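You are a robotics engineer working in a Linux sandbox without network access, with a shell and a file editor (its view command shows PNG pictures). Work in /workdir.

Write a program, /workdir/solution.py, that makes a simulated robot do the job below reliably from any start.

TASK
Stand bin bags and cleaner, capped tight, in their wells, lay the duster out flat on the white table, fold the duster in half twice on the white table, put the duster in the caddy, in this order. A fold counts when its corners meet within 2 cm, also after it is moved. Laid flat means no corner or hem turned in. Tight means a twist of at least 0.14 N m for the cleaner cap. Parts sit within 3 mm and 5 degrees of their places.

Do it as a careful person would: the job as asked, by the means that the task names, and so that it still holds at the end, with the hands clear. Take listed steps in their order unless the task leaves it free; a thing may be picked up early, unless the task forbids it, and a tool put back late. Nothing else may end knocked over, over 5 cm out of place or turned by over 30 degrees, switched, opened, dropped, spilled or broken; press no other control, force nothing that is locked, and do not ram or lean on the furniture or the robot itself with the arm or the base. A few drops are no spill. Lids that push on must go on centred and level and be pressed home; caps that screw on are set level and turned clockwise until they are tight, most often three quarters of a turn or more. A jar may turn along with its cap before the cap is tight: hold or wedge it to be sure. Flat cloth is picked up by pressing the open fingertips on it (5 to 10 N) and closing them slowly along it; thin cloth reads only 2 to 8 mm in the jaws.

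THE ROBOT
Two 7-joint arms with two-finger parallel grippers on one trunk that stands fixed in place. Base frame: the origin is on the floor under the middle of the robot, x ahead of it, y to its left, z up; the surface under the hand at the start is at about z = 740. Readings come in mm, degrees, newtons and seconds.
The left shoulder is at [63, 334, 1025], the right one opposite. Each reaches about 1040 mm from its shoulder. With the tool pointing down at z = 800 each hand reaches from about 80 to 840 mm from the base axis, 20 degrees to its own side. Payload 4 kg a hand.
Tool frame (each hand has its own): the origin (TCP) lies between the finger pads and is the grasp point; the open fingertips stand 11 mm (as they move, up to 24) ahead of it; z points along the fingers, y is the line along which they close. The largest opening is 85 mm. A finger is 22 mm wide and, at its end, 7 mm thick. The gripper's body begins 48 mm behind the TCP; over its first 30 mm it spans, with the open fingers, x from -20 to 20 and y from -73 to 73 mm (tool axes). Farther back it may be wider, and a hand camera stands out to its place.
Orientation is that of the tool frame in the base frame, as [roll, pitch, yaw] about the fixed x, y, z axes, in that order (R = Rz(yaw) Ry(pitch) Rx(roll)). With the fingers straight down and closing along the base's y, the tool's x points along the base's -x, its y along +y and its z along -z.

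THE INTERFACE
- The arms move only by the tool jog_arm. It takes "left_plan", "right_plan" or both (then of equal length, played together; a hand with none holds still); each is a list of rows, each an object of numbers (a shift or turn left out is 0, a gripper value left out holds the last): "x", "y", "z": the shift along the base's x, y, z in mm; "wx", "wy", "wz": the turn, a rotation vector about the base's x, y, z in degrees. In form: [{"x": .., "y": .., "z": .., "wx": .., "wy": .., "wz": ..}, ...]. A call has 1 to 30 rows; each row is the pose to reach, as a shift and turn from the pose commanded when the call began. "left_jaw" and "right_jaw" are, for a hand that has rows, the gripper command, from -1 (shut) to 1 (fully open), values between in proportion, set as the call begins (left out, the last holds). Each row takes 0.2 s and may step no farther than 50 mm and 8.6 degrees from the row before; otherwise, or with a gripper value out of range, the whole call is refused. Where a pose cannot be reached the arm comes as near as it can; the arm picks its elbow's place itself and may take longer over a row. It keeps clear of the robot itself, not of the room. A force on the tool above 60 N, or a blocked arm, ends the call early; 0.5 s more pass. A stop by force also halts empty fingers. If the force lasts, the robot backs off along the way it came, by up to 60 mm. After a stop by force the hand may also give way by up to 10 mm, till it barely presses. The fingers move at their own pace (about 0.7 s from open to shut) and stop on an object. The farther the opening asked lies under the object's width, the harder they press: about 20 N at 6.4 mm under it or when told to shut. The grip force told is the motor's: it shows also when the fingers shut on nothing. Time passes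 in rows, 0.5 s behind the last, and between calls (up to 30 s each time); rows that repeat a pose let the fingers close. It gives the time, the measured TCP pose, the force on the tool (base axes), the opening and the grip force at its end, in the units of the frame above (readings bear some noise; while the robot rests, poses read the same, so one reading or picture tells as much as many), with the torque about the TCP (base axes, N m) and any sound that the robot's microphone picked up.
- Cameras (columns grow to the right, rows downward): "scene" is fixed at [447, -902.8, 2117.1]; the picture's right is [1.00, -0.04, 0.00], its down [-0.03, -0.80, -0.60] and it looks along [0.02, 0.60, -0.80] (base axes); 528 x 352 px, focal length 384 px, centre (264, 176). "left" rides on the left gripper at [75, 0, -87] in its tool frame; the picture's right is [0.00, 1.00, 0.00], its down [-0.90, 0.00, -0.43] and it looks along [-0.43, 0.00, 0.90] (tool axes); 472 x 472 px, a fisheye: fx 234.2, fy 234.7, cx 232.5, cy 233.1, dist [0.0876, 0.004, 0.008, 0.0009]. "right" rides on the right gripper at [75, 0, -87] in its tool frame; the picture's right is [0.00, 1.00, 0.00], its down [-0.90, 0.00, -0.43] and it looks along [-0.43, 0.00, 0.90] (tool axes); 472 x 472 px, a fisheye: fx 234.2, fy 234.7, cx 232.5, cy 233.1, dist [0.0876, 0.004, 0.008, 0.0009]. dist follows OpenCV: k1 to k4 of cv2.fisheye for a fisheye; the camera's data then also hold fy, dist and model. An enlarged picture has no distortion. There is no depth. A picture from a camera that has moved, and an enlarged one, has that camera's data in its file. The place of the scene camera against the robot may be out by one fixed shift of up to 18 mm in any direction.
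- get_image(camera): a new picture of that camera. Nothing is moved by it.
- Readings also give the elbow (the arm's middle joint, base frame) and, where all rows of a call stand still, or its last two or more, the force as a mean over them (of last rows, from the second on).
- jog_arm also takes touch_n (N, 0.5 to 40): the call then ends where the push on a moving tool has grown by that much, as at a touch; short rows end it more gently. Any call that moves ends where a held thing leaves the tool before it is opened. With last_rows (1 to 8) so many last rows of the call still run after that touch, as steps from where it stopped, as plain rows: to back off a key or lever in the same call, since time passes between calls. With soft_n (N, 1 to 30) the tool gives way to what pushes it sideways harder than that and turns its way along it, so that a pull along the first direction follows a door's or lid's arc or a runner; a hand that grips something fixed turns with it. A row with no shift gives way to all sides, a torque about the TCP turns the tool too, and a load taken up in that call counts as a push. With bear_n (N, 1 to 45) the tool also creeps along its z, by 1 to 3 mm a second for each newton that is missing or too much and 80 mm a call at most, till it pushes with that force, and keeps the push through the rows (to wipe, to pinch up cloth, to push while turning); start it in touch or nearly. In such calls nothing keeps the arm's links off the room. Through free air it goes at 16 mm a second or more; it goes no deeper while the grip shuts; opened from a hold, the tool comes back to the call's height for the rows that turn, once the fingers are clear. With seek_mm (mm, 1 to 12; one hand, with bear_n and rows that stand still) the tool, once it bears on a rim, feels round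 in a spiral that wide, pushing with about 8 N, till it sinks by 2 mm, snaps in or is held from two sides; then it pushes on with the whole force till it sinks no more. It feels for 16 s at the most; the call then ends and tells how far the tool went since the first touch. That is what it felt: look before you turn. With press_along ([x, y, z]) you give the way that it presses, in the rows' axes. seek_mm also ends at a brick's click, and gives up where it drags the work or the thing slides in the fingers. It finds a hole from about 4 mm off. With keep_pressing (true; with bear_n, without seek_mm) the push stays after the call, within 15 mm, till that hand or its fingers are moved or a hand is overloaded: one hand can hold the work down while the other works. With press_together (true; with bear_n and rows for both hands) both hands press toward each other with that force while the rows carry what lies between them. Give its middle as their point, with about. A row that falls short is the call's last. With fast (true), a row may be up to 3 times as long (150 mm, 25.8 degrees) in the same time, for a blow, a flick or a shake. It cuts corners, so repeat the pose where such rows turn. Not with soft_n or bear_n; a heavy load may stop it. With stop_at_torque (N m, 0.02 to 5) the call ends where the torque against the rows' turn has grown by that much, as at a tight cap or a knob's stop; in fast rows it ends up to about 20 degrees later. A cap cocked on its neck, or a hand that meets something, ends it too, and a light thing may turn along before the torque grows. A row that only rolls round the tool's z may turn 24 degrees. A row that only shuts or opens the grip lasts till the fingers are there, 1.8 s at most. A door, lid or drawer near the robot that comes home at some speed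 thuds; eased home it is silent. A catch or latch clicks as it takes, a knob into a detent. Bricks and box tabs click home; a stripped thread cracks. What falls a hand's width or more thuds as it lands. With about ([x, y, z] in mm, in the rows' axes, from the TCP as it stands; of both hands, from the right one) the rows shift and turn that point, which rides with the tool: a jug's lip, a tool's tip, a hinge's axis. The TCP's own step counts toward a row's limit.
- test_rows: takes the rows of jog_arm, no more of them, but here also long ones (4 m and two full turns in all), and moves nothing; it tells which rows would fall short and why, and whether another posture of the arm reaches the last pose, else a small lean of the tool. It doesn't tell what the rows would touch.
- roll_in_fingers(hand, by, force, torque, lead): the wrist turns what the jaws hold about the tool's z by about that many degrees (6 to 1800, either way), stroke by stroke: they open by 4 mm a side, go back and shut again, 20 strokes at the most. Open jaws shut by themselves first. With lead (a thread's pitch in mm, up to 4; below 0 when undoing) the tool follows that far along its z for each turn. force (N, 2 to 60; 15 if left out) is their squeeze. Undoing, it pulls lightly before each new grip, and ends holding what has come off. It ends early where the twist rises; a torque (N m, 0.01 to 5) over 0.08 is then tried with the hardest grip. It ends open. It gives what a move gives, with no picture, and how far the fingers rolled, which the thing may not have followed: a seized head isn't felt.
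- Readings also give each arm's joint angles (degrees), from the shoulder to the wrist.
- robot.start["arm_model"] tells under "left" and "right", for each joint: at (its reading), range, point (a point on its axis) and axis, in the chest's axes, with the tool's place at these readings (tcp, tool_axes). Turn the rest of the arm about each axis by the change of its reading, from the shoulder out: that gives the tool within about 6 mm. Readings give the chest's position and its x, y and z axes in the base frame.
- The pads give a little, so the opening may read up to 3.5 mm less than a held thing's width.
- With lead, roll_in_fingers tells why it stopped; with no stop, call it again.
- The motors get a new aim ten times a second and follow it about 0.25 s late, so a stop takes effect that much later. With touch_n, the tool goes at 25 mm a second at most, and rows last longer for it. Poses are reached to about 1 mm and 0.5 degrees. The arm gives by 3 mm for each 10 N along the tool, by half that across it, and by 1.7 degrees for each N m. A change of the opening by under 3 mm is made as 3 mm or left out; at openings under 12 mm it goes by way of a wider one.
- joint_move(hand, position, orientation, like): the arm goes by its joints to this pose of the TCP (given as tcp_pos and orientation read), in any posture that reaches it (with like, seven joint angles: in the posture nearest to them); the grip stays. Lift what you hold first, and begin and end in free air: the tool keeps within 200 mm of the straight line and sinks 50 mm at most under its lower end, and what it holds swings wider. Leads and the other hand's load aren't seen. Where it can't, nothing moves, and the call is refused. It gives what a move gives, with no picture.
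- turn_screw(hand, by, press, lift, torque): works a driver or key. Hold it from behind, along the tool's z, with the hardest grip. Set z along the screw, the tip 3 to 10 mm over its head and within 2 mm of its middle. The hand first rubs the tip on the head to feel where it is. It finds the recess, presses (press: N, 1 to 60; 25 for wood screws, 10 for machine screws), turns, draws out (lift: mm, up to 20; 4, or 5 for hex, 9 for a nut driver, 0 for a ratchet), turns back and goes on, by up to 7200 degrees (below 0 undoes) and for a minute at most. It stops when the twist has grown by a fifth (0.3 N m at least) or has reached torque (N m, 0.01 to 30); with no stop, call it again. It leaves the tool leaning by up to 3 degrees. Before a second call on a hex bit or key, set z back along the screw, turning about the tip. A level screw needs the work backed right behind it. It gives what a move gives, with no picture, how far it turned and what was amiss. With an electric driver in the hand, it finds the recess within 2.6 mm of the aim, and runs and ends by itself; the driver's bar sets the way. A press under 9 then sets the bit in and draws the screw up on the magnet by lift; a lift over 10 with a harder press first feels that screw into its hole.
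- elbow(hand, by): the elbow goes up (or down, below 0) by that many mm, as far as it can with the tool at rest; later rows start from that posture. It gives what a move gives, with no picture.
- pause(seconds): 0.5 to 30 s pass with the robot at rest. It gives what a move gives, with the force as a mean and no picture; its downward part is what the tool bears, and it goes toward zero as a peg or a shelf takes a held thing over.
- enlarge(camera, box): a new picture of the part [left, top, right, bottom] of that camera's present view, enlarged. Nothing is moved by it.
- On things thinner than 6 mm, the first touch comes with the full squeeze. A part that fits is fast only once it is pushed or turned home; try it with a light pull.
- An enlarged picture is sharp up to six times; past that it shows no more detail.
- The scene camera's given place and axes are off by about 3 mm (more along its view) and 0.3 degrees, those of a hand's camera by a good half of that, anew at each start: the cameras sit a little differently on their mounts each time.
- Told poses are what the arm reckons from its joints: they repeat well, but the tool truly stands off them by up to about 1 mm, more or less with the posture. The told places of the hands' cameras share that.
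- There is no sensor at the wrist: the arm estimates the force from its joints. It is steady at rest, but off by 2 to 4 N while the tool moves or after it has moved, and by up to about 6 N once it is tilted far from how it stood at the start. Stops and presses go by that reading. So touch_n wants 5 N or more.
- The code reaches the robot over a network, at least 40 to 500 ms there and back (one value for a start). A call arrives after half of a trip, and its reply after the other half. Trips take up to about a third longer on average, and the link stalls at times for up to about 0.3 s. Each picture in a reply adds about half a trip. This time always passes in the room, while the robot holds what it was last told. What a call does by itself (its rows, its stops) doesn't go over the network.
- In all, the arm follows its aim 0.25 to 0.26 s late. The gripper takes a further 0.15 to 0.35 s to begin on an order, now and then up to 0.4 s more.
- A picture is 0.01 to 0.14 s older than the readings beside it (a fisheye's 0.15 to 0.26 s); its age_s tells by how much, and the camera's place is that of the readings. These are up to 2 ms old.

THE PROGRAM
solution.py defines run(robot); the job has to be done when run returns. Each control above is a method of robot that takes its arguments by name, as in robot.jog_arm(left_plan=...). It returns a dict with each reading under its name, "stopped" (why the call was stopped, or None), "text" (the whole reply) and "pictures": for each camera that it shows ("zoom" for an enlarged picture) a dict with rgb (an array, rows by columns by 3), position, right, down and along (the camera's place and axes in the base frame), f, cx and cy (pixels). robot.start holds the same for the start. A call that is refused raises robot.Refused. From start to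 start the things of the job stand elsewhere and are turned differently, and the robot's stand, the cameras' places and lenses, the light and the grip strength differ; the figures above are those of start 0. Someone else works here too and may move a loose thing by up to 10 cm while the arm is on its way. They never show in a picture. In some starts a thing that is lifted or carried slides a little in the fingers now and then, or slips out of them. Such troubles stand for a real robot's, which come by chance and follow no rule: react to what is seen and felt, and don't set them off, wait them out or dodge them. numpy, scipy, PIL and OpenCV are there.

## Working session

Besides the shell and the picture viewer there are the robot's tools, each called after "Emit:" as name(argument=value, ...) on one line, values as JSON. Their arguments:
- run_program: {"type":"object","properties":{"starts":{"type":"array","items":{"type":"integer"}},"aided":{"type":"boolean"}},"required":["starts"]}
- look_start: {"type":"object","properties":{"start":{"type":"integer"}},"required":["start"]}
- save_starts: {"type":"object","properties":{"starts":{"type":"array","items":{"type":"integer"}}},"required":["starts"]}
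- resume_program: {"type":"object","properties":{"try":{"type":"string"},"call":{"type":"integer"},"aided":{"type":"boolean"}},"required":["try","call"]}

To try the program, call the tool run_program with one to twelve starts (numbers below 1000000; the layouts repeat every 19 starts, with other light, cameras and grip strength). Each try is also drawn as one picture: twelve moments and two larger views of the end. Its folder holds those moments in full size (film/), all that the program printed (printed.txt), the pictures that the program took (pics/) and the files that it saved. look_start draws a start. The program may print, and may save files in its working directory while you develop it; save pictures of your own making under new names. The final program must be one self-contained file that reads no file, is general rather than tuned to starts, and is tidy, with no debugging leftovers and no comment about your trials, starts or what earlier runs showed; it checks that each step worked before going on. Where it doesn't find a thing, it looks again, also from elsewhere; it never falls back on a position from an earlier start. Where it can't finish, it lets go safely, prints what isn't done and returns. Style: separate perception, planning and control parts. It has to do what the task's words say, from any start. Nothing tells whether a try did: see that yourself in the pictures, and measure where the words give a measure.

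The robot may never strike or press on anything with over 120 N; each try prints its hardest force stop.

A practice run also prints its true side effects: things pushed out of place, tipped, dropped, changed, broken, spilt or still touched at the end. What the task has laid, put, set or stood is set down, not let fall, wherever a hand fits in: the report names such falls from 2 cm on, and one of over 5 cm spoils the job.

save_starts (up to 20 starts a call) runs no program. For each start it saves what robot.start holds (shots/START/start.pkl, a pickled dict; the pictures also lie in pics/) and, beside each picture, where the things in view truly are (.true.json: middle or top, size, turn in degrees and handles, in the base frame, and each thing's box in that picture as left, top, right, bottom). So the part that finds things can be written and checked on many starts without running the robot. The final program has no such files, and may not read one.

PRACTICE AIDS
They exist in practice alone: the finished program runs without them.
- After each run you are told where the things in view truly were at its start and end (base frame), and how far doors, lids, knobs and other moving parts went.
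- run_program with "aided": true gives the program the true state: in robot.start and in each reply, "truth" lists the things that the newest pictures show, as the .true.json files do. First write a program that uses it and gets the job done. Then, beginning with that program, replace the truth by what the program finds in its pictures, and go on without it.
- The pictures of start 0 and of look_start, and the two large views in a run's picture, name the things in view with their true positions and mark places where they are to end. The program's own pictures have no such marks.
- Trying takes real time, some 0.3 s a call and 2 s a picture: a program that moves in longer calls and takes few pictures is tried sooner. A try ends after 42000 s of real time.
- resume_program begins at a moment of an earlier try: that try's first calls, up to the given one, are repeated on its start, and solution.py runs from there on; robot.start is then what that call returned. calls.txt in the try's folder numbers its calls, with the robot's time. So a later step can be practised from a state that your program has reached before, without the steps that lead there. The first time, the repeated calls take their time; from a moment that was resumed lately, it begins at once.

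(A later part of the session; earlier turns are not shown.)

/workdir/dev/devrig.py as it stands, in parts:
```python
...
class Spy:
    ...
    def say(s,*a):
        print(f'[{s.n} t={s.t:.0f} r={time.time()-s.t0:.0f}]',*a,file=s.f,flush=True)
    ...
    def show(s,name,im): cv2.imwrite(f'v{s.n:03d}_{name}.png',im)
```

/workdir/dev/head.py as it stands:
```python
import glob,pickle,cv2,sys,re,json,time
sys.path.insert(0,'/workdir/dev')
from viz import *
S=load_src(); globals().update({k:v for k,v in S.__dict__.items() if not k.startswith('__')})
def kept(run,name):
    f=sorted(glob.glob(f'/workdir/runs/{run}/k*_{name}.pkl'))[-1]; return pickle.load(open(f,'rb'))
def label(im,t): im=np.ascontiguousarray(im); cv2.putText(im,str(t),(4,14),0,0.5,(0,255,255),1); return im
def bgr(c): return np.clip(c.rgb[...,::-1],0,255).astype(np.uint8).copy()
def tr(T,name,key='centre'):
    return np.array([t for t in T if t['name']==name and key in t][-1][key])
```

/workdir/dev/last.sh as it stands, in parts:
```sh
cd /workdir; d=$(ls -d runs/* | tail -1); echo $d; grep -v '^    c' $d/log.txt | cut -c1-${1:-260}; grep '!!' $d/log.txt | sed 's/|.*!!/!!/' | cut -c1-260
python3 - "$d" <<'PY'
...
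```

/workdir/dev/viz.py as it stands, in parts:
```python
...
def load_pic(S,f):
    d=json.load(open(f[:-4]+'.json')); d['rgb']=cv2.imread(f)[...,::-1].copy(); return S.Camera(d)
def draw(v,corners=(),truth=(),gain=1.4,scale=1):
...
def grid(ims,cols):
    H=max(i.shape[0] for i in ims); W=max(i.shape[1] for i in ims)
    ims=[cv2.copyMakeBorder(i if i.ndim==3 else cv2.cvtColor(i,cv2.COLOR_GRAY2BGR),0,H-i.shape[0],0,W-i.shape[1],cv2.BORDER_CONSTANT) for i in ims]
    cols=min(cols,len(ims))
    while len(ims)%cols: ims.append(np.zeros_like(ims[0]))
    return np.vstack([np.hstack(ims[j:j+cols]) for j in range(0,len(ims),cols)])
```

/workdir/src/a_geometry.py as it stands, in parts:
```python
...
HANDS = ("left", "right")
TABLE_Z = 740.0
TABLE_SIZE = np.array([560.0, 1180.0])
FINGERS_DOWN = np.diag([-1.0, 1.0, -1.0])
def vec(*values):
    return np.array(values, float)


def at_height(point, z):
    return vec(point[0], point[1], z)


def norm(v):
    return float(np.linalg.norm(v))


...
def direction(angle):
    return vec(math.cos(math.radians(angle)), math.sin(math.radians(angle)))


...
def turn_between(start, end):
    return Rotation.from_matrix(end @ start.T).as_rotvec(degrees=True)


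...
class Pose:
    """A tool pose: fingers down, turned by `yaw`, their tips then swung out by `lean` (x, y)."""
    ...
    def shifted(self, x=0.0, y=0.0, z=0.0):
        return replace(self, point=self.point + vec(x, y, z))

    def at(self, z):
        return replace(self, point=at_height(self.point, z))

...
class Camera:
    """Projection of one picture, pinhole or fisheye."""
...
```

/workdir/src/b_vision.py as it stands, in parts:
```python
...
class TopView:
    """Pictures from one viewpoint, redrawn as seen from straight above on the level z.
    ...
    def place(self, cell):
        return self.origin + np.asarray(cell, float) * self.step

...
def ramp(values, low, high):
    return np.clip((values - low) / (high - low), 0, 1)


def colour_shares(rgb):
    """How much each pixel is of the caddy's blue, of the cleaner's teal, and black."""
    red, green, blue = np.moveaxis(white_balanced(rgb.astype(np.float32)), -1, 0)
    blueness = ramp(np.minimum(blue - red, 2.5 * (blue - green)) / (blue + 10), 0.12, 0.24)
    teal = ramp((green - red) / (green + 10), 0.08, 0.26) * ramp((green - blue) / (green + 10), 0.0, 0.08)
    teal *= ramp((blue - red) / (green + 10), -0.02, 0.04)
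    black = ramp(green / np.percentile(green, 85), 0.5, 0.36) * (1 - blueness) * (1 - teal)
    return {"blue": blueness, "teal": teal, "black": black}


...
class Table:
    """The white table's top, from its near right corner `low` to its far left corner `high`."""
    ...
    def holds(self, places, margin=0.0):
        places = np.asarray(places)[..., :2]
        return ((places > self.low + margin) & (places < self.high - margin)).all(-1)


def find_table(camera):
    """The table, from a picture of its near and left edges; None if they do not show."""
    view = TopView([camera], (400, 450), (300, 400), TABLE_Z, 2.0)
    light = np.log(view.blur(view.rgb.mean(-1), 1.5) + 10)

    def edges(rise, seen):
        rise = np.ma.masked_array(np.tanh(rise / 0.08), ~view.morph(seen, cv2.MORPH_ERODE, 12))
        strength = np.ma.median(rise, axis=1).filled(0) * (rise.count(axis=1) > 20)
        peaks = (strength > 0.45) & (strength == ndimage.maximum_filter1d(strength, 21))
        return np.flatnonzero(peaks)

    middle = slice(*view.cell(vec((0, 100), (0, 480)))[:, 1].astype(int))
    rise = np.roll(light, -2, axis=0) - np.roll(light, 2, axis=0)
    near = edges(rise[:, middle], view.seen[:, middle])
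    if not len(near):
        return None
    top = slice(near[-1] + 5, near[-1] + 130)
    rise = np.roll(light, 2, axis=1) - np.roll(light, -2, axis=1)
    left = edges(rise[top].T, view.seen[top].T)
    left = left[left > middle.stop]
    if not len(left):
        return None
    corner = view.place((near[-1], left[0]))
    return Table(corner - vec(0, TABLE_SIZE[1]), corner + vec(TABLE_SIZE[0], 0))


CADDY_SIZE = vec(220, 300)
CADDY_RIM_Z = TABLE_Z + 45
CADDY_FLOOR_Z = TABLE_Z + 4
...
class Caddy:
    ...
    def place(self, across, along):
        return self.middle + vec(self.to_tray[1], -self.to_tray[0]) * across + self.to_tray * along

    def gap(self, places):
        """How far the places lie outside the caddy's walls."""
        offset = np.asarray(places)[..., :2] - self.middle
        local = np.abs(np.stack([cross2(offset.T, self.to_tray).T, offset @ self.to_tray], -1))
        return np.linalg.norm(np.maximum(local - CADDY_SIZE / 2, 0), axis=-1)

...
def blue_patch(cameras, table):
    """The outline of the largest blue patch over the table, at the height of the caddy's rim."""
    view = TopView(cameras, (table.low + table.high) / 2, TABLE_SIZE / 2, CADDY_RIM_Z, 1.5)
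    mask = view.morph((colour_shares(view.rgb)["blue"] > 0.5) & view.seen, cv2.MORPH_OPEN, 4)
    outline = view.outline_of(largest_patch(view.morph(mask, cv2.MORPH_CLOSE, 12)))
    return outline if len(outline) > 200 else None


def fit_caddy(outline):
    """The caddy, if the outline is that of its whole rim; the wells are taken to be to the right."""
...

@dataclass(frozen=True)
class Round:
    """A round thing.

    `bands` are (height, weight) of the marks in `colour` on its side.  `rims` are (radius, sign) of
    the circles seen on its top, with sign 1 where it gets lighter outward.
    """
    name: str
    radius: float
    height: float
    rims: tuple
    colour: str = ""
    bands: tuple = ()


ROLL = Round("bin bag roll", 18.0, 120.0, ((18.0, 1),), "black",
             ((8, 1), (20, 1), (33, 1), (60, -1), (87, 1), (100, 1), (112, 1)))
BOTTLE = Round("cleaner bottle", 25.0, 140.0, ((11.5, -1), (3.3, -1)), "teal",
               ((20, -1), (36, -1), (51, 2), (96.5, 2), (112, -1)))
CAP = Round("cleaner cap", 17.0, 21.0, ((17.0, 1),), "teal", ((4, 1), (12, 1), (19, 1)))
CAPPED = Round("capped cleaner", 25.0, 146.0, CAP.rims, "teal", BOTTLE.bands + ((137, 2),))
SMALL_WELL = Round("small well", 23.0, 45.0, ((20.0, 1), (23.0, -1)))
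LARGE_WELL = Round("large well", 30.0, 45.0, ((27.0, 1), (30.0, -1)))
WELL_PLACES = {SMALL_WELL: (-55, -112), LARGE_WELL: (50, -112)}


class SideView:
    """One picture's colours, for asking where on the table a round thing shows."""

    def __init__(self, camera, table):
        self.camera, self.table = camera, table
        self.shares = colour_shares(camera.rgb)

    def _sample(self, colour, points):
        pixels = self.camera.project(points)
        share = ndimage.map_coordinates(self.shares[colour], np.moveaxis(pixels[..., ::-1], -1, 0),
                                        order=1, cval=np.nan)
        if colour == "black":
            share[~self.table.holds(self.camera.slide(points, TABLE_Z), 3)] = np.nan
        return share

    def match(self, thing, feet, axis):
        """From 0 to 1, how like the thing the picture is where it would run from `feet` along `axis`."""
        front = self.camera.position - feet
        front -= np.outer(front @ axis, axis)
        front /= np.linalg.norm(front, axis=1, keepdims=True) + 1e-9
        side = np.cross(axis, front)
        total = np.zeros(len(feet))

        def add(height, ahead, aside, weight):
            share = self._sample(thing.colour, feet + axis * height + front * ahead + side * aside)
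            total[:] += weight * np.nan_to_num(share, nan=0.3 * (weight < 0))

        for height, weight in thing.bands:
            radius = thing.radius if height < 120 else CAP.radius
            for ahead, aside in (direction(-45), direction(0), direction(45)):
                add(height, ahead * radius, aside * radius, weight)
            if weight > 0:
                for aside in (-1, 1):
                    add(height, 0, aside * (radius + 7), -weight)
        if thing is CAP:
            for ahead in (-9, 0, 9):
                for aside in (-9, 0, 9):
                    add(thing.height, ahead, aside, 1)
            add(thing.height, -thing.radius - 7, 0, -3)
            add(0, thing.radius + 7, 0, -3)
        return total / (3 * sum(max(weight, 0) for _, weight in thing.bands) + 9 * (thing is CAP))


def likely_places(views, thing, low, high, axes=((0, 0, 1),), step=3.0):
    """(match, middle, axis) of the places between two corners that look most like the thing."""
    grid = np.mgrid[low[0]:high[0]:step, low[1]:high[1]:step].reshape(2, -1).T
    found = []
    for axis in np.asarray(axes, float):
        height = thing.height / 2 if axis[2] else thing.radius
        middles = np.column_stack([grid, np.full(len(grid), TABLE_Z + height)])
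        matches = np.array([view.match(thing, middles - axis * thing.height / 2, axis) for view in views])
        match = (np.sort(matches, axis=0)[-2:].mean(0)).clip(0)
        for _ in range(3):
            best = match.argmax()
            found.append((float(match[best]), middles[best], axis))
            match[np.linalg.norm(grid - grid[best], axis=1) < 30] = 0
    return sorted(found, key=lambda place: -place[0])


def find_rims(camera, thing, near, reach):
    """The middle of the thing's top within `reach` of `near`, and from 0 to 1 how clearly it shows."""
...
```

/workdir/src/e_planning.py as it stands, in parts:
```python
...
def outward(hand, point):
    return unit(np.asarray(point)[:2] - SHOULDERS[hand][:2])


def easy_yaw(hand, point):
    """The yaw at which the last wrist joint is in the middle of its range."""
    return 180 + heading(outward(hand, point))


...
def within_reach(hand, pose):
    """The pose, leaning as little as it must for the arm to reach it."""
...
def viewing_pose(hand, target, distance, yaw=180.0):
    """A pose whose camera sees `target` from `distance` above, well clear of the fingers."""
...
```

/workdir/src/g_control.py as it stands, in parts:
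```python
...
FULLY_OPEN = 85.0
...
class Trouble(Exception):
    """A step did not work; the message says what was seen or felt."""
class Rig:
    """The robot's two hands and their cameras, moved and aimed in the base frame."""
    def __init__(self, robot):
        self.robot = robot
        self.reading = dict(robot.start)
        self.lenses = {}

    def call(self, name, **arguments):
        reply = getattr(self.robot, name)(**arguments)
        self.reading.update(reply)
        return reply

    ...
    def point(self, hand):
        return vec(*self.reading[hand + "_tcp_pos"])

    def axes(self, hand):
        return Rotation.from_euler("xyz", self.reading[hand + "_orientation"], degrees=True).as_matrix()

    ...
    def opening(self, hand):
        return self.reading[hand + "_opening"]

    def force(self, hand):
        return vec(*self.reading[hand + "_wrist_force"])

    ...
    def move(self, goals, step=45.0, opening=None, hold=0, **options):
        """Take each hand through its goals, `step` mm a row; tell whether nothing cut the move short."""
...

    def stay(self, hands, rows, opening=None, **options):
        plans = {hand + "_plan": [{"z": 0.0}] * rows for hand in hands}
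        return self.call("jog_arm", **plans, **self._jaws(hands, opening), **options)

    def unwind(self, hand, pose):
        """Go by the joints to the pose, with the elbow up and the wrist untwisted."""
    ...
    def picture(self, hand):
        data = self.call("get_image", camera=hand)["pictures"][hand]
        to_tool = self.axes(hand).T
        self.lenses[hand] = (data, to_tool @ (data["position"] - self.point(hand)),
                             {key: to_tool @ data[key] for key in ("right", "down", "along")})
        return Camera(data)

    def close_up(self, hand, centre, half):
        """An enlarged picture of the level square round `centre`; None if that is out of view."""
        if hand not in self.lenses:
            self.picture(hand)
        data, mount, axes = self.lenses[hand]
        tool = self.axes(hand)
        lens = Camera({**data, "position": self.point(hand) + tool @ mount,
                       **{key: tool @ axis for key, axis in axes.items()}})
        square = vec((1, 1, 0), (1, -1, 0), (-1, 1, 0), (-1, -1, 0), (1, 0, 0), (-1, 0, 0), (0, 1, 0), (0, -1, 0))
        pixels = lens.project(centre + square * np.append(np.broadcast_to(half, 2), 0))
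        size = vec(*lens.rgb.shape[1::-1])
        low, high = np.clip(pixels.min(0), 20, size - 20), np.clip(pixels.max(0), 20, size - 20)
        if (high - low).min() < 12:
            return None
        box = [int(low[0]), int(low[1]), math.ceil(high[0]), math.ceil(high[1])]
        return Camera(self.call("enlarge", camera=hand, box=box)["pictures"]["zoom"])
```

View /workdir/tmp/a.png

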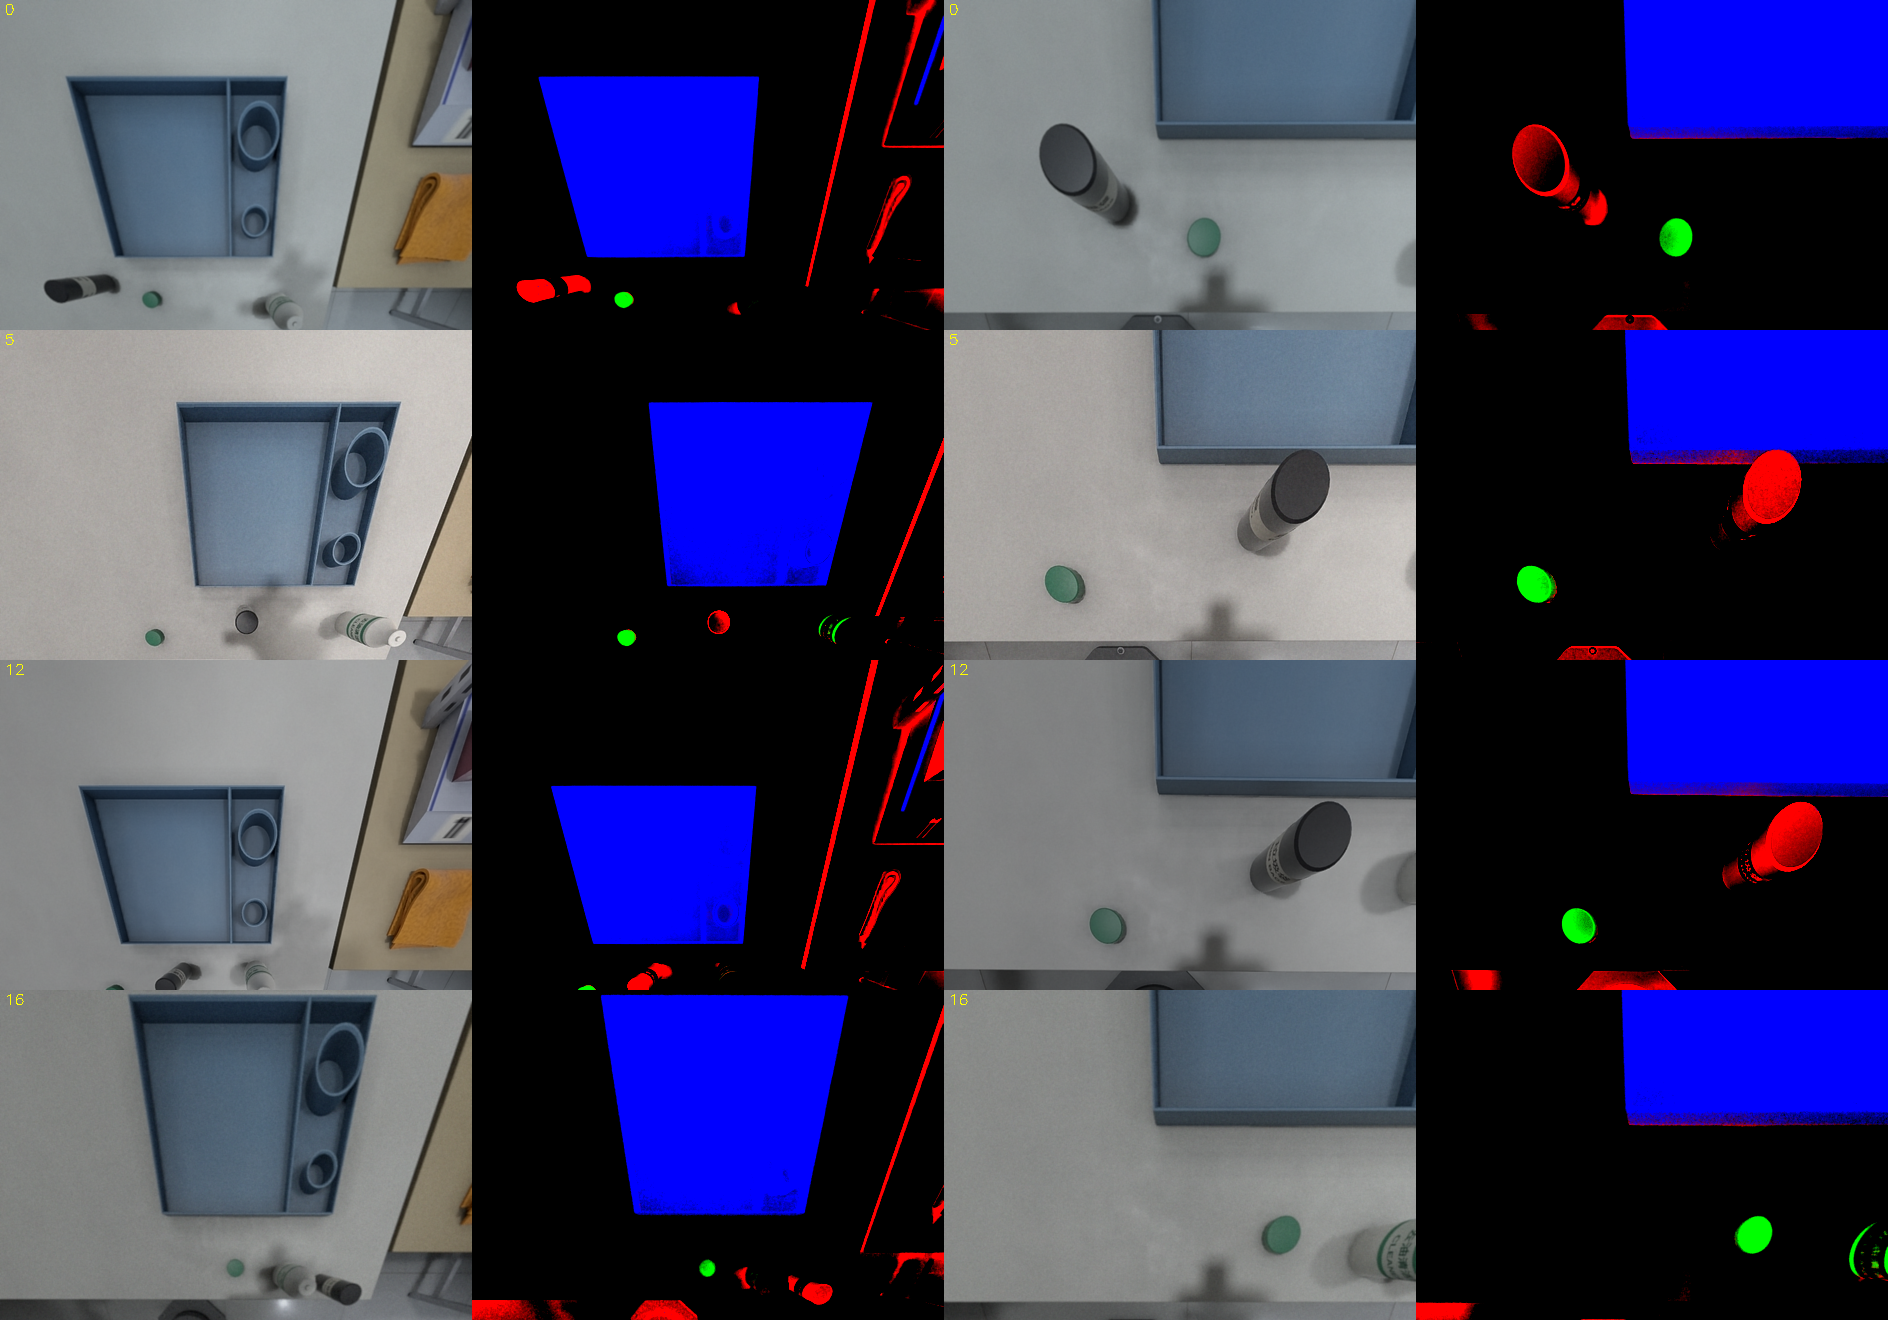

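```bash
cd /workdir; python3 - <<'E'
import re
s=open('src/a_geometry.py').read().replace('[560.0, 1180.0]','[580.0, 1200.0]'); open('src/a_geometry.py','w').write(s)
s=open('src/b_vision.py').read()
s=s.replace("ramp((green - red) / (green + 10), 0.08, 0.26) * ramp((green - blue) / (green + 10), 0.0, 0.08)","ramp((green - red) / (green + 10), 0.05, 0.2) * ramp((green - blue) / (green + 10), 0.0, 0.05)")
s=s.replace("np.percentile(green, 85), 0.5, 0.36)","np.percentile(green, 85), 0.6, 0.4)")
s=s.replace("view = TopView([camera], (400, 450), (300, 400), TABLE_Z, 2.0)","view = TopView([camera], (370, 450), (230, 400), TABLE_Z, 2.0)")
s=s.replace("peaks = (strength > 0.45)","peaks = (strength > 0.35)")
i=s.index("        total = np.zeros(len(feet))"); j=s.index("def likely_places")
s=s[:i]+'''
        def share(height, offsets):
            shares = [self._sample(thing.colour, feet + axis * height + front * ahead + side * aside)
                      for ahead, aside in offsets]
            return np.nan_to_num(shares).mean(0)

        def facing(height):
            return share(height, [direction(angle) * thing.radius for angle in (-50, -17, 17, 50)])

        beside = [(0, -thing.radius - 7), (0, thing.radius + 7)]
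        marks = [facing(height) - 0.7 * share(height, beside) for height in thing.marked]
        if thing is CAP:
            marks.append(share(thing.height, [(ahead, aside) for ahead in (-10, 0, 10) for aside in (-10, 0, 10)])
                         - share(thing.height, [(-thing.radius - 7, 0)]) - share(0, [(thing.radius + 7, 0)]))
        plain = np.mean([facing(height) for height in thing.plain], axis=0) if thing.plain else 0
        return (np.min(marks, axis=0) + np.mean(marks, axis=0)) / 2 - 0.6 * plain


'''+s[j:]
i=s.index("@dataclass(frozen=True)\nclass Round"); j=s.index("class SideView")
s=s[:i]+'''@dataclass(frozen=True)
class Round:
    """A round thing.

    `rims` are (radius, sign) of the circles seen on its top, with sign 1 where it gets lighter outward.
    Its side has `colour` at the `marked` heights and not at the `plain` ones.
    """
    name: str
    radius: float
    height: float
    rims: tuple
    colour: str = ""
    marked: tuple = ()
    plain: tuple = ()


ROLL = Round("bin bag roll", 18.0, 120.0, ((18.0, 1),), "black", (12, 30, 90, 110), (60,))
BOTTLE = Round("cleaner bottle", 25.0, 140.0, ((11.5, -1), (3.3, -1)), "teal", (51, 96.5), (20, 36, 112))
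CAP = Round("cleaner cap", 17.0, 21.0, ((17.0, 1),), "teal", (6, 16))
CAPPED = replace(BOTTLE, name="capped cleaner", height=146.0, rims=CAP.rims)
SMALL_WELL = Round("small well", 23.0, 45.0, ((20.0, 1), (23.0, -1)))
LARGE_WELL = Round("large well", 30.0, 45.0, ((27.0, 1), (30.0, -1)))
WELL_PLACES = {SMALL_WELL: (-56, -112), LARGE_WELL: (52, -112)}


'''+s[j:]
open('src/b_vision.py','w').write(s)

s=open('src/e_planning.py').read()
s+='''

def hand_outline(opening):
    """Points on the outside of the hand, in its tool frame."""
    half = opening / 2
    parts = [((-11, 11), (-half - 14, half + 14), (-24, 0)),
             ((-20, 20), (-half - 32, half + 32), (20, 50)),
             ((-20, 20), (-70, 70), (60, 90)),
             ((-55, 0, 50, 100), (-17, 17), (85, 120)),
             ((-40, 0, 40, 80), (-48, 48), (145,))]
    return np.array([(x, y, -behind) for xs, ys, behinds in parts for x in xs for y in ys for behind in behinds])


def clearance(pose, opening, standing, caddy):
    """How near the hand comes to the caddy and to the things, given as {thing: middle of its top}."""
    points = pose.point + hand_outline(opening) @ pose.axes.T
    gaps = [np.hypot(caddy.gap(points), np.maximum(points[:, 2] - CADDY_RIM_Z, 0))]
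    for thing, top in standing.items():
        aside = np.linalg.norm(points[:, :2] - top[:2], axis=1) - thing.radius
        gaps.append(np.hypot(np.maximum(aside, 0), np.maximum(points[:, 2] - top[2] - 4, 0)))
    return float(np.min(gaps))


def clearest_grasp(hand, point, opening, standing, caddy):
    """The upright pose at the point that keeps the hand clear with the least turn of the wrist."""
    poses = [Pose(point, 180.0 + turn) for turn in range(-135, 136, 15)]
    return max(poses, key=lambda pose: min(clearance(pose, opening, standing, caddy), 25)
               - abs(pose.yaw - easy_yaw(hand, point)) / 40)


def passing_height(start, end, radius, standing, caddy):
    """The height at which the foot of a carried thing clears everything on the straight way."""
    way = np.linspace(start[:2], end[:2], 40)
    tops = [TABLE_Z] + [CADDY_RIM_Z] * bool(caddy.gap(way).min() < radius + 15)
    tops += [top[2] for thing, top in standing.items()
             if np.linalg.norm(way - top[:2], axis=1).min() < radius + thing.radius + 25]
    return max(tops) + 18


def free_spot(wanted, table, caddy, standing, room):
    """The place on the table nearest to `wanted` with so much room round it."""
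    spots = wanted + np.mgrid[-200:201:10, -200:201:10].reshape(2, -1).T
    free = table.holds(spots, 60) & (caddy.gap(spots) > 70)
    for top in standing.values():
        free &= np.linalg.norm(spots - top[:2], axis=1) > room
    return spots[np.argmin(np.linalg.norm(spots - wanted, axis=1) + 1e4 * ~free)]
'''
open('src/e_planning.py','w').write(s)

s=open('src/g_control.py').read()
s=s.replace("        self.lenses = {}\n","        self.lenses = {}\n        self.camera_error = {hand: np.zeros(3) for hand in HANDS}\n")
s=s.replace('''    def stay(self,''','''    def aim(self, hand, pose):
        """Go to the pose, and correct what is left of the arm's error."""
        pose = within_reach(hand, pose)
        for _ in range(3):
            self.move({hand: pose})
            if norm(self.point(hand) - pose.point) < 0.4 and norm(turn_between(self.axes(hand), pose.axes)) < 0.25:
                return

    def travel(self, hand, pose, height, **options):
        """Go to the pose by way of at least that height."""
        now = self.pose(hand)
        return self.move({hand: [now.at(max(now.point[2], height)), pose.at(max(pose.point[2], height)), pose]},
                         **options)

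    def stay(self,''')
s=s.replace('''        return Camera(data)

''','''        return self._camera(hand, data)

    def _camera(self, hand, data):
        return Camera({**data, "position": data["position"] - self.axes(hand) @ self.camera_error[hand]})

''')
s=s.replace('return Camera(self.call("enlarge", camera=hand, box=box)["pictures"]["zoom"])','''return self.enlarged(hand, box)

    def enlarged(self, hand, box):
        return self._camera(hand, self.call("enlarge", camera=hand, box=box)["pictures"]["zoom"])''')
open('src/g_control.py','w').write(s)
E
cat > src/h_things.py <<'E'


# ----------------------------------------------------------------------
# Looking round
# ----------------------------------------------------------------------

CLEAR_Z = 960.0
REST = {"left": Pose(vec(430, 300, 1050), 180.0), "right": Pose(vec(430, -300, 1050), 180.0)}


class Scene:
    """What has been seen on the table, and the looks that find it."""

    def __init__(self, rig):
        self.rig = rig
        self.table = None
        self.caddy = None
        self.standing = {}

    def without(self, *things):
        return {thing: top for thing, top in self.standing.items() if thing not in things}

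    def look_from(self, hand, target, distance, yaw=180.0, opening=None):
        self.rig.travel(hand, viewing_pose(hand, target, distance, yaw), CLEAR_Z, opening=opening, hold=1)

    def locate_table(self):
        for shift in ((0, 0), (-60, 120), (40, 200), (-100, 40)):
            self.rig.move({"left": REST["left"].shifted(*shift)}, hold=1)
            self.table = find_table(self.rig.picture("left"))
            if self.table:
                return
        raise Trouble("the white table's edges were not found")

    def locate_caddy(self):
        """Find the caddy from above its middle, where its rim is its outline."""
        spots = [self.table.low + spot for spot in vec((290, 300), (290, 550), (400, 200), (150, 350))]
        middle = self.caddy.middle if self.caddy else spots.pop(0)
        for _ in range(8):
            target = at_height(middle, CADDY_RIM_Z)
            self.look_from("right", target, 290, opening=FULLY_OPEN)
            outline = blue_patch([self.rig.picture("right"), self.rig.close_up("right", target, (135, 175))],
                                 self.table)
            if outline is None:
                if not spots:
                    break
                middle = spots.pop(0)
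                continue
            caddy, middle = fit_caddy(outline), (outline.min(0) + outline.max(0)) / 2
            if caddy and norm(caddy.middle - target[:2]) < 70:
                self.caddy = caddy
                return
        raise Trouble("the caddy was not found")

    def top_of(self, thing, near, yaw=180.0, reach=25.0):
        """The middle of the thing's top, seen from straight above; None if it is not near there."""
        for _ in range(3):
            self.look_from("right", near, 175, yaw)
            camera = self.rig.close_up("right", near, reach + thing.radius)
            top, clearness = find_rims(camera, thing, near, reach)
            if clearness < 0.33:
                return None
            if norm(top - near) < 5:
                return top if clearness > 0.45 else None
            near, reach = top, 12.0
        return None

    def locate_well(self, well):
        for _ in range(3):
            top = self.top_of(well, at_height(self.caddy.place(*WELL_PLACES[well]), CADDY_RIM_Z), reach=12.0)
            if top is not None:
                return top
            self.locate_caddy()
        raise Trouble(f"the {well.name} was not found")

    def calibrate_camera(self):
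        """Measure how far the right camera's view is off, by seeing one well from two sides."""
        well = self.locate_well(SMALL_WELL)
        sights = []
        for turn in (-90, 90):
            top = self.top_of(SMALL_WELL, well, 180 + turn, reach=8.0)
            if top is None:
                return
            sights.append((top[:2], self.rig.axes("right")[:2, :2]))
        (first, first_axes), (second, second_axes) = sights
        error = np.linalg.solve(first_axes - second_axes, first - second)
        if norm(error) < 6:
            self.rig.camera_error["right"] += np.append(error, 0)

    def side_views(self, depth, places):
        """Slanting views to both sides from each place along the table, `depth` in from its near edge."""
        views = []
        for along in places:
            self.look_from("right", at_height(self.table.low + vec(depth, along), TABLE_Z), 320, opening=FULLY_OPEN)
            views += [SideView(self.rig.enlarged("right", box), self.table)
                      for box in ([25, 30, 255, 260], [215, 30, 445, 260])]
        return views

    def survey(self, things):
        """Find those of the things that stand on the table, from more places while one is missing."""
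        for thing in things:
            self.standing.pop(thing, None)
        views = []
        for depth, places in ((170, (80, 250, 420, 590)), (330, (650, 450, 250, 80)), (90, (160, 340, 520, 720))):
            views += self.side_views(depth, places)
            for thing in things:
                if thing not in self.standing:
                    self._confirm(thing, likely_places(views, thing, self.table.low, self.table.low + vec(520, 820)))
            if all(thing in self.standing for thing in things):
                return

    def _confirm(self, thing, places):
        for match, middle, _ in places[:2]:
            top = self.top_of(thing, at_height(middle, TABLE_Z + thing.height)) if match > 0.2 else None
            if top is not None:
                self.standing[thing] = top
                return
E
cat > dev/exp5.py <<'E'
from exp4 import *
from exp1 import camd
def spy_on(spy):
    def wrapf(name,show):
        f=getattr(S,name)
        def g(*a,**k):
            r=f(*a,**k); spy.say(name,show(a,r)); return r
        setattr(S,name,g)
    def truth(th):
        t=spy.thing(th.name,'centre'); return np.array(t['centre'][:2]) if t else np.zeros(2)
    wrapf('likely_places',lambda a,r:(a[1].name,[(round(m,2),(p[:2]-truth(a[1])).round().tolist()) for m,p,_ in r[:3]]))
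    wrapf('find_rims',lambda a,r:(a[1].name,(r[0][:2]-truth(a[1])).round(1).tolist(),round(r[1],2)))
    wrapf('find_table',lambda a,r:r); wrapf('fit_caddy',lambda a,r:r)
def run(robot):
    spy=Spy(robot); rig=Rig(spy); ims=[]; spy.duster=lambda:''; spy_on(spy)
    try:
        exec(open('/workdir/tmp/trials.py').read(),{**globals(),**locals()})
    except Exception: spy.say(traceback.format_exc())
    if ims: spy.show('own',grid(ims,5))
E
cat > tmp/trials.py <<'E'
for h in ('right','left'): rig.unwind(h,REST[h])
sc=Scene(rig); sc.locate_table(); sc.locate_caddy(); sc.calibrate_camera(); spy.say('camera error',rig.camera_error['right'])
sc.survey([ROLL,BOTTLE,CAP])
h='right'
def pick(th,z,o):
    top=sc.top_of(th,sc.standing[th]); p=clearest_grasp(h,at_height(top,z),o,sc.without(th),sc.caddy)
    rig.travel(h,p.at(top[2]+35),CLEAR_Z,opening=o); rig.aim(h,p.at(top[2]+35)); rig.move({h:p},touch_n=10); rig.stay([h],3,opening=0); spy.say('picked',th.name,rig.opening(h),p.yaw); del sc.standing[th]; return p
def put(th,p,to,floor,above):
    z=passing_height(p.point,to,th.radius,sc.standing,sc.caddy)+above
    rig.move({h:[p.at(z),replace(p,point=at_height(to,z))]},step=30)
    q=replace(p,point=at_height(to,CADDY_RIM_Z+6+above)) if floor>740 else replace(p,point=at_height(to,floor+10+above)); rig.aim(h,q)
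    ok=rig.move({h:q.at(floor+above+1)},touch_n=7,step=4); spy.say('down',ok,rig.point(h)[2]-above,rig.force(h))
    rig.stay([h],3,bear_n=5); spy.say('seated',rig.point(h)[2]-above,rig.force(h))
    rig.stay([h],2,opening=2*th.radius+22); rig.move({h:rig.pose(h).at(CLEAR_Z)},step=30); sc.standing[th]=at_height(to,floor+th.height)
well=sc.locate_well(SMALL_WELL); p=pick(ROLL,838,62); put(ROLL,p,well,744,98)
site=free_spot(vec(max(sc.table.low[0]+90,400),sc.caddy.middle[1]+240),sc.table,sc.caddy,sc.without(BOTTLE),140); spy.say('site',site)
p=pick(BOTTLE,842,76); put(BOTTLE,p,site,740,102)
p=pick(CAP,766,58); rig.move({h:p.at(CLEAR_Z)})
top=sc.top_of(BOTTLE,sc.standing[BOTTLE])
g=Pose(at_height(top+vec(0,3,0),780),90,vec(0,-75)); back=replace(g,point=g.point-g.axes[:,2]*75)
rig.move({'left':[Pose(vec(top[0],top[1]+260,950),90,vec(0,-50)),back.shifted(z=60),back]}); rig.aim('left',back); rig.move({'left':g},touch_n=8); rig.stay(['left'],3,opening=0); spy.say('left holds',rig.opening('left'),rig.force('left'))
top=sc.top_of(BOTTLE,top,reach=10)
q=Pose(at_height(top,880+26+8),easy_yaw(h,top)+170); rig.travel(h,q,CLEAR_Z); rig.aim(h,q); rig.picture('left')
E
```

```text
(no output)
```

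Emit:
run_program(starts=[18,10], aided=true)

```text
start 18: the program ran to its end; ended at 33 s after 28 calls; force stops 0; side effects: none; picture: runs/025_start18/film.png
truly, at the start (base frame, mm): cleaner bottle middle [392.0, -294.0, 810.0], turned 120.0 degrees; bin bag roll middle [402.0, -70.0, 800.0], turned -179.0 degrees; cleaner cap middle [363.0, -468.0, 750.0], turned -158.0 degrees; duster middle [605.0, 329.0, 758.0], its own corners [[485.0, 289.0, 763.0], [594.0, 242.0, 748.0], [757.0, 299.0, 753.0], [633.0, 481.0, 743.0]], 39% lying open; white table top [590.0, 40.0, 740.0], turned -90.0 degrees; caddy top [570.0, -230.0, 744.0], turned -90.0 degrees; caddy middle [570.0, -270.0, 762.0], turned -90.0 degrees
truly, at the end (base frame, mm): cleaner bottle middle [392.0, -294.0, 810.0], turned 120.0 degrees; bin bag roll middle [402.0, -70.0, 800.0], turned -179.0 degrees; cleaner cap middle [363.0, -468.0, 750.0], turned -158.0 degrees; duster middle [605.0, 329.0, 758.0], its own corners [[485.0, 289.0, 763.0], [594.0, 242.0, 748.0], [757.0, 299.0, 753.0], [633.0, 481.0, 743.0]], 39% lying open; white table top [590.0, 40.0, 740.0], turned -90.0 degrees; caddy top [570.0, -230.0, 744.0], turned -90.0 degrees; caddy middle [570.0, -270.0, 762.0], turned -90.0 degrees

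start 10: the program ran to its end; ended at 39 s after 28 calls; force stops 0; side effects: none; picture: runs/025_start10/film.png
truly, at the start (base frame, mm): cleaner bottle middle [284.0, -452.0, 810.0], turned 132.0 degrees; bin bag roll middle [322.0, -329.0, 800.0], turned 83.0 degrees; cleaner cap middle [278.0, -383.0, 750.0], turned -91.0 degrees; duster middle [409.0, 298.0, 760.0], its own corners [[290.0, 342.0, 756.0], [389.0, 195.0, 745.0], [408.0, 231.0, 793.0], [471.0, 434.0, 743.0]], 33% lying open; white table top [490.0, -60.0, 740.0], turned -90.0 degrees; caddy top [470.0, -330.0, 744.0], turned -90.0 degrees; rag middle [421.0, -829.0, 752.0], its own corners [[375.0, -764.0, 743.0], [370.0, -775.0, 749.0], [348.0, -780.0, 743.0], [363.0, -769.0, 758.0]], 31% lying open; order thirteen bag middle [610.0, -800.0, 868.0], turned -87.0 degrees; order fifteen bag middle [610.0, -925.0, 868.0], turned -85.0 degrees
truly, at the end (base frame, mm): cleaner bottle middle [284.0, -452.0, 810.0], turned 132.0 degrees; bin bag roll middle [322.0, -329.0, 800.0], turned 83.0 degrees; cleaner cap middle [278.0, -383.0, 750.0], turned -91.0 degrees; duster middle [409.0, 298.0, 760.0], its own corners [[290.0, 342.0, 756.0], [389.0, 195.0, 745.0], [408.0, 231.0, 793.0], [471.0, 434.0, 743.0]], 33% lying open; white table top [490.0, -60.0, 740.0], turned -90.0 degrees; caddy top [470.0, -330.0, 744.0], turned -90.0 degrees; caddy middle [470.0, -370.0, 762.0], turned -90.0 degrees
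```

```bash
cd /workdir; grep -v '^    c' runs/025_start18/log.txt | cut -c1-220; grep '^    c' runs/025_start18/log.txt | tail -4 | cut -c1-260; ls runs/025_start18/pics | grep png | tr '\n' ' '
```

```text
[4 t=18 r=28] find_table Table(low=array([ 300., -560.]), high=array([880., 640.]))
[7 t=20 r=32] fit_caddy None
[10 t=22 r=36] fit_caddy None
[13 t=24 r=39] fit_caddy None
[16 t=25 r=43] fit_caddy None
[19 t=27 r=47] fit_caddy None
[22 t=29 r=50] fit_caddy None
[25 t=31 r=54] fit_caddy None
[28 t=33 r=58] fit_caddy None
[28 t=33 r=58] Traceback (most recent call last):
  File "/workdir/dev/exp5.py", line 17, in run
    exec(open('/workdir/tmp/trials.py').read(),{**globals(),**locals()})
    ~~~~^^^^^^^^^^^^^^^^^^^^^^^^^^^^^^^^^^^^^^^^^^^^^^^^^^^^^^^^^^^^^^^^
  File "<string>", line 2, in <module>
  File "/workdir/src/h_things.py", line 52, in locate_caddy
    raise Trouble("the caddy was not found")
sol.Trouble: the caddy was not found

    c17 t=27.0 jog_arm right_jaw=1.0 |r n=4 p=[493.5,-270.3,987.4] f=[-0.4,0.4,-0.2] tz=0.03 o=85.2 g=0.0 j=[2,21,-8,92,3,67,-11] # 
    c20 t=29.1 jog_arm right_jaw=1.0 |r n=4 p=[494.6,-270.4,988.2] f=[-0.3,1.0,0.1] tz=-0.04 o=85.2 g=0.0 j=[2,21,-8,92,3,67,-10] # 
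    c23 t=30.8 jog_arm right_jaw=1.0 |r n=4 p=[494.3,-269.2,988.5] f=[0.0,-0.3,0.8] tz=-0.03 o=85.2 g=0.0 j=[2,21,-8,92,3,68,-11] # 
    c26 t=32.6 jog_arm right_jaw=1.0 |r n=4 p=[494.0,-269.2,987.8] f=[-1.0,-0.5,0.3] tz=0.12 o=85.2 g=0.0 j=[2,21,-8,92,4,67,-12] # 
000_left.png 000_right.png 000_scene.png 006_left.png 008_right.png 009_zoom.png 011_right.png 012_zoom.png 015_right.png 016_zoom.png 018_right.png 019_zoom.png 021_right.png 022_zoom.png 025_right.png 026_zoom.png 028_right.png 029_zoom.png 031_right.png 032_zoom.png 
```

```bash
cd /workdir; python3 - <<'E'
exec(open('dev/head.py').read())
t=Table(vec(300,-560),vec(880,640))
for r in ('025_start18',):
  cams=[load_pic(S,f'runs/{r}/pics/{n}.png') for n in ('031_right','032_zoom')]
  o=blue_patch(cams,t); print(cv2.minAreaRect(o.astype(np.float32)))
  view = TopView(cams, (570,-270), (150,200), CADDY_RIM_Z, 0.7)
  cv2.imwrite('tmp/a.png',np.hstack([draw(view),cv2.cvtColor((colour_shares(view.rgb)['blue']*255).astype(np.uint8),8)]))
E
```

```text
((569.25, -269.75), (283.5, 208.5), 90.0)
```

View /workdir/tmp/a.png

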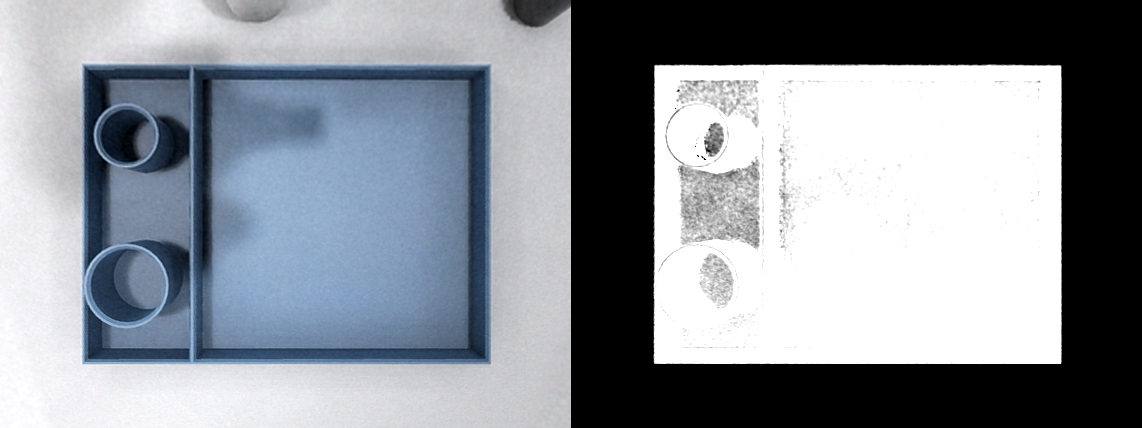

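```bash
cd /workdir; sed -i 's/^CADDY_RIM_Z = TABLE_Z + 45/CADDY_RIM_Z = TABLE_Z + 30\nWELL_RIM_Z = TABLE_Z + 45/' src/b_vision.py; sed -i 's/CADDY_RIM_Z/WELL_RIM_Z/g' src/e_planning.py tmp/trials.py; sed -i 's/WELL_PLACES\[well\]), CADDY_RIM_Z/WELL_PLACES[well]), WELL_RIM_Z/; s/self.look_from("right", target, 290/self.look_from("right", target, 305/' src/h_things.py
```

```text
(no output)
```

Emit:
run_program(starts=[18,10], aided=true)

```text
start 18: the program ran to its end; ended at 125 s after 80 calls; force stops 0; side effects: cleaner cap is still touched; picture: runs/026_start18/film.png
truly, at the start (base frame, mm): cleaner bottle middle [392.0, -294.0, 810.0], turned 120.0 degrees; bin bag roll middle [402.0, -70.0, 800.0], turned -179.0 degrees; cleaner cap middle [363.0, -468.0, 750.0], turned -158.0 degrees; duster middle [605.0, 329.0, 758.0], its own corners [[485.0, 289.0, 763.0], [594.0, 242.0, 748.0], [757.0, 299.0, 753.0], [633.0, 481.0, 743.0]], 39% lying open; white table top [590.0, 40.0, 740.0], turned -90.0 degrees; caddy top [570.0, -230.0, 744.0], turned -90.0 degrees; caddy middle [570.0, -270.0, 762.0], turned -90.0 degrees
truly, at the end (base frame, mm): cleaner bottle middle [399.0, -30.0, 810.0], turned 120.0 degrees; bin bag roll middle [420.0, 8.0, 800.0], turned 133.0 degrees; cleaner cap middle [316.0, -14.0, 952.0], turned -128.0 degrees; duster middle [605.0, 329.0, 758.0], its own corners [[485.0, 289.0, 763.0], [594.0, 242.0, 748.0], [757.0, 299.0, 753.0], [633.0, 481.0, 743.0]], 39% lying open; white table top [590.0, 40.0, 740.0], turned -90.0 degrees; caddy top [570.0, -230.0, 744.0], turned -90.0 degrees; caddy middle [570.0, -270.0, 762.0], turned -90.0 degrees

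start 10: the program ran to its end; ended at 39 s after 28 calls; force stops 0; side effects: none; picture: runs/026_start10/film.png
truly, at the start (base frame, mm): cleaner bottle middle [284.0, -452.0, 810.0], turned 132.0 degrees; bin bag roll middle [322.0, -329.0, 800.0], turned 83.0 degrees; cleaner cap middle [278.0, -383.0, 750.0], turned -91.0 degrees; duster middle [409.0, 298.0, 760.0], its own corners [[290.0, 342.0, 756.0], [389.0, 195.0, 745.0], [408.0, 231.0, 793.0], [471.0, 434.0, 743.0]], 33% lying open; white table top [490.0, -60.0, 740.0], turned -90.0 degrees; caddy top [470.0, -330.0, 744.0], turned -90.0 degrees; rag middle [421.0, -829.0, 752.0], its own corners [[375.0, -764.0, 743.0], [370.0, -775.0, 749.0], [348.0, -780.0, 743.0], [363.0, -769.0, 758.0]], 31% lying open; order thirteen bag middle [610.0, -800.0, 868.0], turned -87.0 degrees; order fifteen bag middle [610.0, -925.0, 868.0], turned -85.0 degrees
truly, at the end (base frame, mm): cleaner bottle middle [284.0, -452.0, 810.0], turned 132.0 degrees; bin bag roll middle [322.0, -329.0, 800.0], turned 83.0 degrees; cleaner cap middle [278.0, -383.0, 750.0], turned -91.0 degrees; duster middle [409.0, 298.0, 760.0], its own corners [[290.0, 342.0, 756.0], [389.0, 195.0, 745.0], [408.0, 231.0, 793.0], [471.0, 434.0, 743.0]], 33% lying open; white table top [490.0, -60.0, 740.0], turned -90.0 degrees; caddy top [470.0, -330.0, 744.0], turned -90.0 degrees; caddy middle [470.0, -370.0, 762.0], turned -90.0 degrees
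```

```bash
cd /workdir; for s in 18 10; do grep -v '^    c' runs/026_start$s/log.txt | cut -c1-220;  grep '!!' runs/026_start$s/log.txt | sed 's/|.*!!/!!/' | cut -c1-260; done; tail -1 runs/026_start18/calls.txt | cut -c1-100
```

```text
[4 t=18 r=25] find_table Table(low=array([ 300., -560.]), high=array([880., 640.]))
[7 t=20 r=30] fit_caddy Caddy(middle=array([ 570.  , -269.75]), to_tray=array([6.123234e-17, 1.000000e+00]))
[9 t=22 r=34] find_rims ('small well', [515.2, -381.5], 0.66)
[11 t=27 r=41] find_rims ('small well', [516.2, -382.2], 0.71)
[13 t=33 r=52] find_rims ('small well', [514.4, -382.4], 0.68)
[13 t=33 r=52] camera error [-0.10320091 -0.92382643  0.        ]
[25 t=43 r=73] likely_places ('bin bag roll', [(0.74, [-6.0, 2.0]), (0.21, [72.0, 98.0]), (0.19, [-90.0, 104.0])])
[27 t=47 r=78] find_rims ('bin bag roll', [0.0, 0.0], 0.95)
[29 t=48 r=80] find_rims ('bin bag roll', [0.5, -0.3], 0.95)
[29 t=48 r=81] likely_places ('cleaner bottle', [(0.84, [-2.0, -2.0]), (0.4, [-32.0, -176.0]), (0.24, [37.0, -11.0])])
[31 t=52 r=86] find_rims ('cleaner bottle', [0.1, -0.1], 0.73)
[31 t=52 r=87] likely_places ('cleaner cap', [(0.98, [0.0, -2.0]), (0.22, [24.0, 157.0]), (0.22, [-24.0, -20.0])])
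[33 t=55 r=91] find_rims ('cleaner cap', [0.2, 0.3], 0.88)
[35 t=58 r=94] find_rims ('small well', [515.5, -382.7], 0.67)
[37 t=61 r=99] find_rims ('bin bag roll', [1.4, -1.0], 0.94)
[41 t=68 r=110] picked bin bag roll 35.6 210.0
[46 t=78 r=126] down True 744.3 [-0.3  1.   1.5]
[47 t=79 r=128] seated 741.8 [-0.5 -0.4  1.2]
[49 t=82 r=133] site [400.   -29.75]
[51 t=85 r=136] find_rims ('cleaner bottle', [-0.3, -0.2], 0.73)
[57 t=95 r=150] picked cleaner bottle 48.0 180.0
[62 t=101 r=163] down True 740.9 [-0.1 -0.1 -0.6]
[63 t=102 r=165] seated 740.8 [-1.  -0.6  3.7]
[67 t=109 r=178] find_rims ('cleaner cap', [0.2, 0.4], 0.88)
[73 t=117 r=191] picked cleaner cap 33.6 150.0
[76 t=122 r=202] find_rims ('cleaner bottle', [-1.9, 8.9], 0.42)
[78 t=124 r=206] find_rims ('cleaner bottle', [-8.1, 16.4], 0.35)
[80 t=125 r=209] find_rims ('cleaner bottle', [-15.2, 25.0], 0.31)
[80 t=125 r=209] Traceback (most recent call last):
  File "/workdir/dev/exp5.py", line 17, in run
    exec(open('/workdir/tmp/trials.py').read(),{**globals(),**locals()})
    ~~~~^^^^^^^^^^^^^^^^^^^^^^^^^^^^^^^^^^^^^^^^^^^^^^^^^^^^^^^^^^^^^^^^
  File "<string>", line 20, in <module>
TypeError: unsupported operand type(s) for +: 'NoneType' and 'float'

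    c42 t=70.2 jog_arm  !! stopped in row 7 (right hand): the held thing left the tool; the commanded pose is now the measured one # 
[4 t=15 r=27] find_table Table(low=array([ 486., -660.]), high=array([1066.,  540.]))
[7 t=19 r=34] fit_caddy None
[10 t=22 r=40] fit_caddy None
[13 t=25 r=46] fit_caddy None
[16 t=27 r=51] fit_caddy None
[19 t=30 r=56] fit_caddy None
[22 t=33 r=60] fit_caddy None
[25 t=35 r=64] fit_caddy None
[28 t=38 r=69] fit_caddy None
[28 t=38 r=69] Traceback (most recent call last):
  File "/workdir/dev/exp5.py", line 17, in run
    exec(open('/workdir/tmp/trials.py').read(),{**globals(),**locals()})
    ~~~~^^^^^^^^^^^^^^^^^^^^^^^^^^^^^^^^^^^^^^^^^^^^^^^^^^^^^^^^^^^^^^^^
  File "<string>", line 2, in <module>
  File "/workdir/src/h_things.py", line 52, in locate_caddy
    raise Trouble("the caddy was not found")
sol.Trouble: the caddy was not found

80 125.1 s enlarge
```

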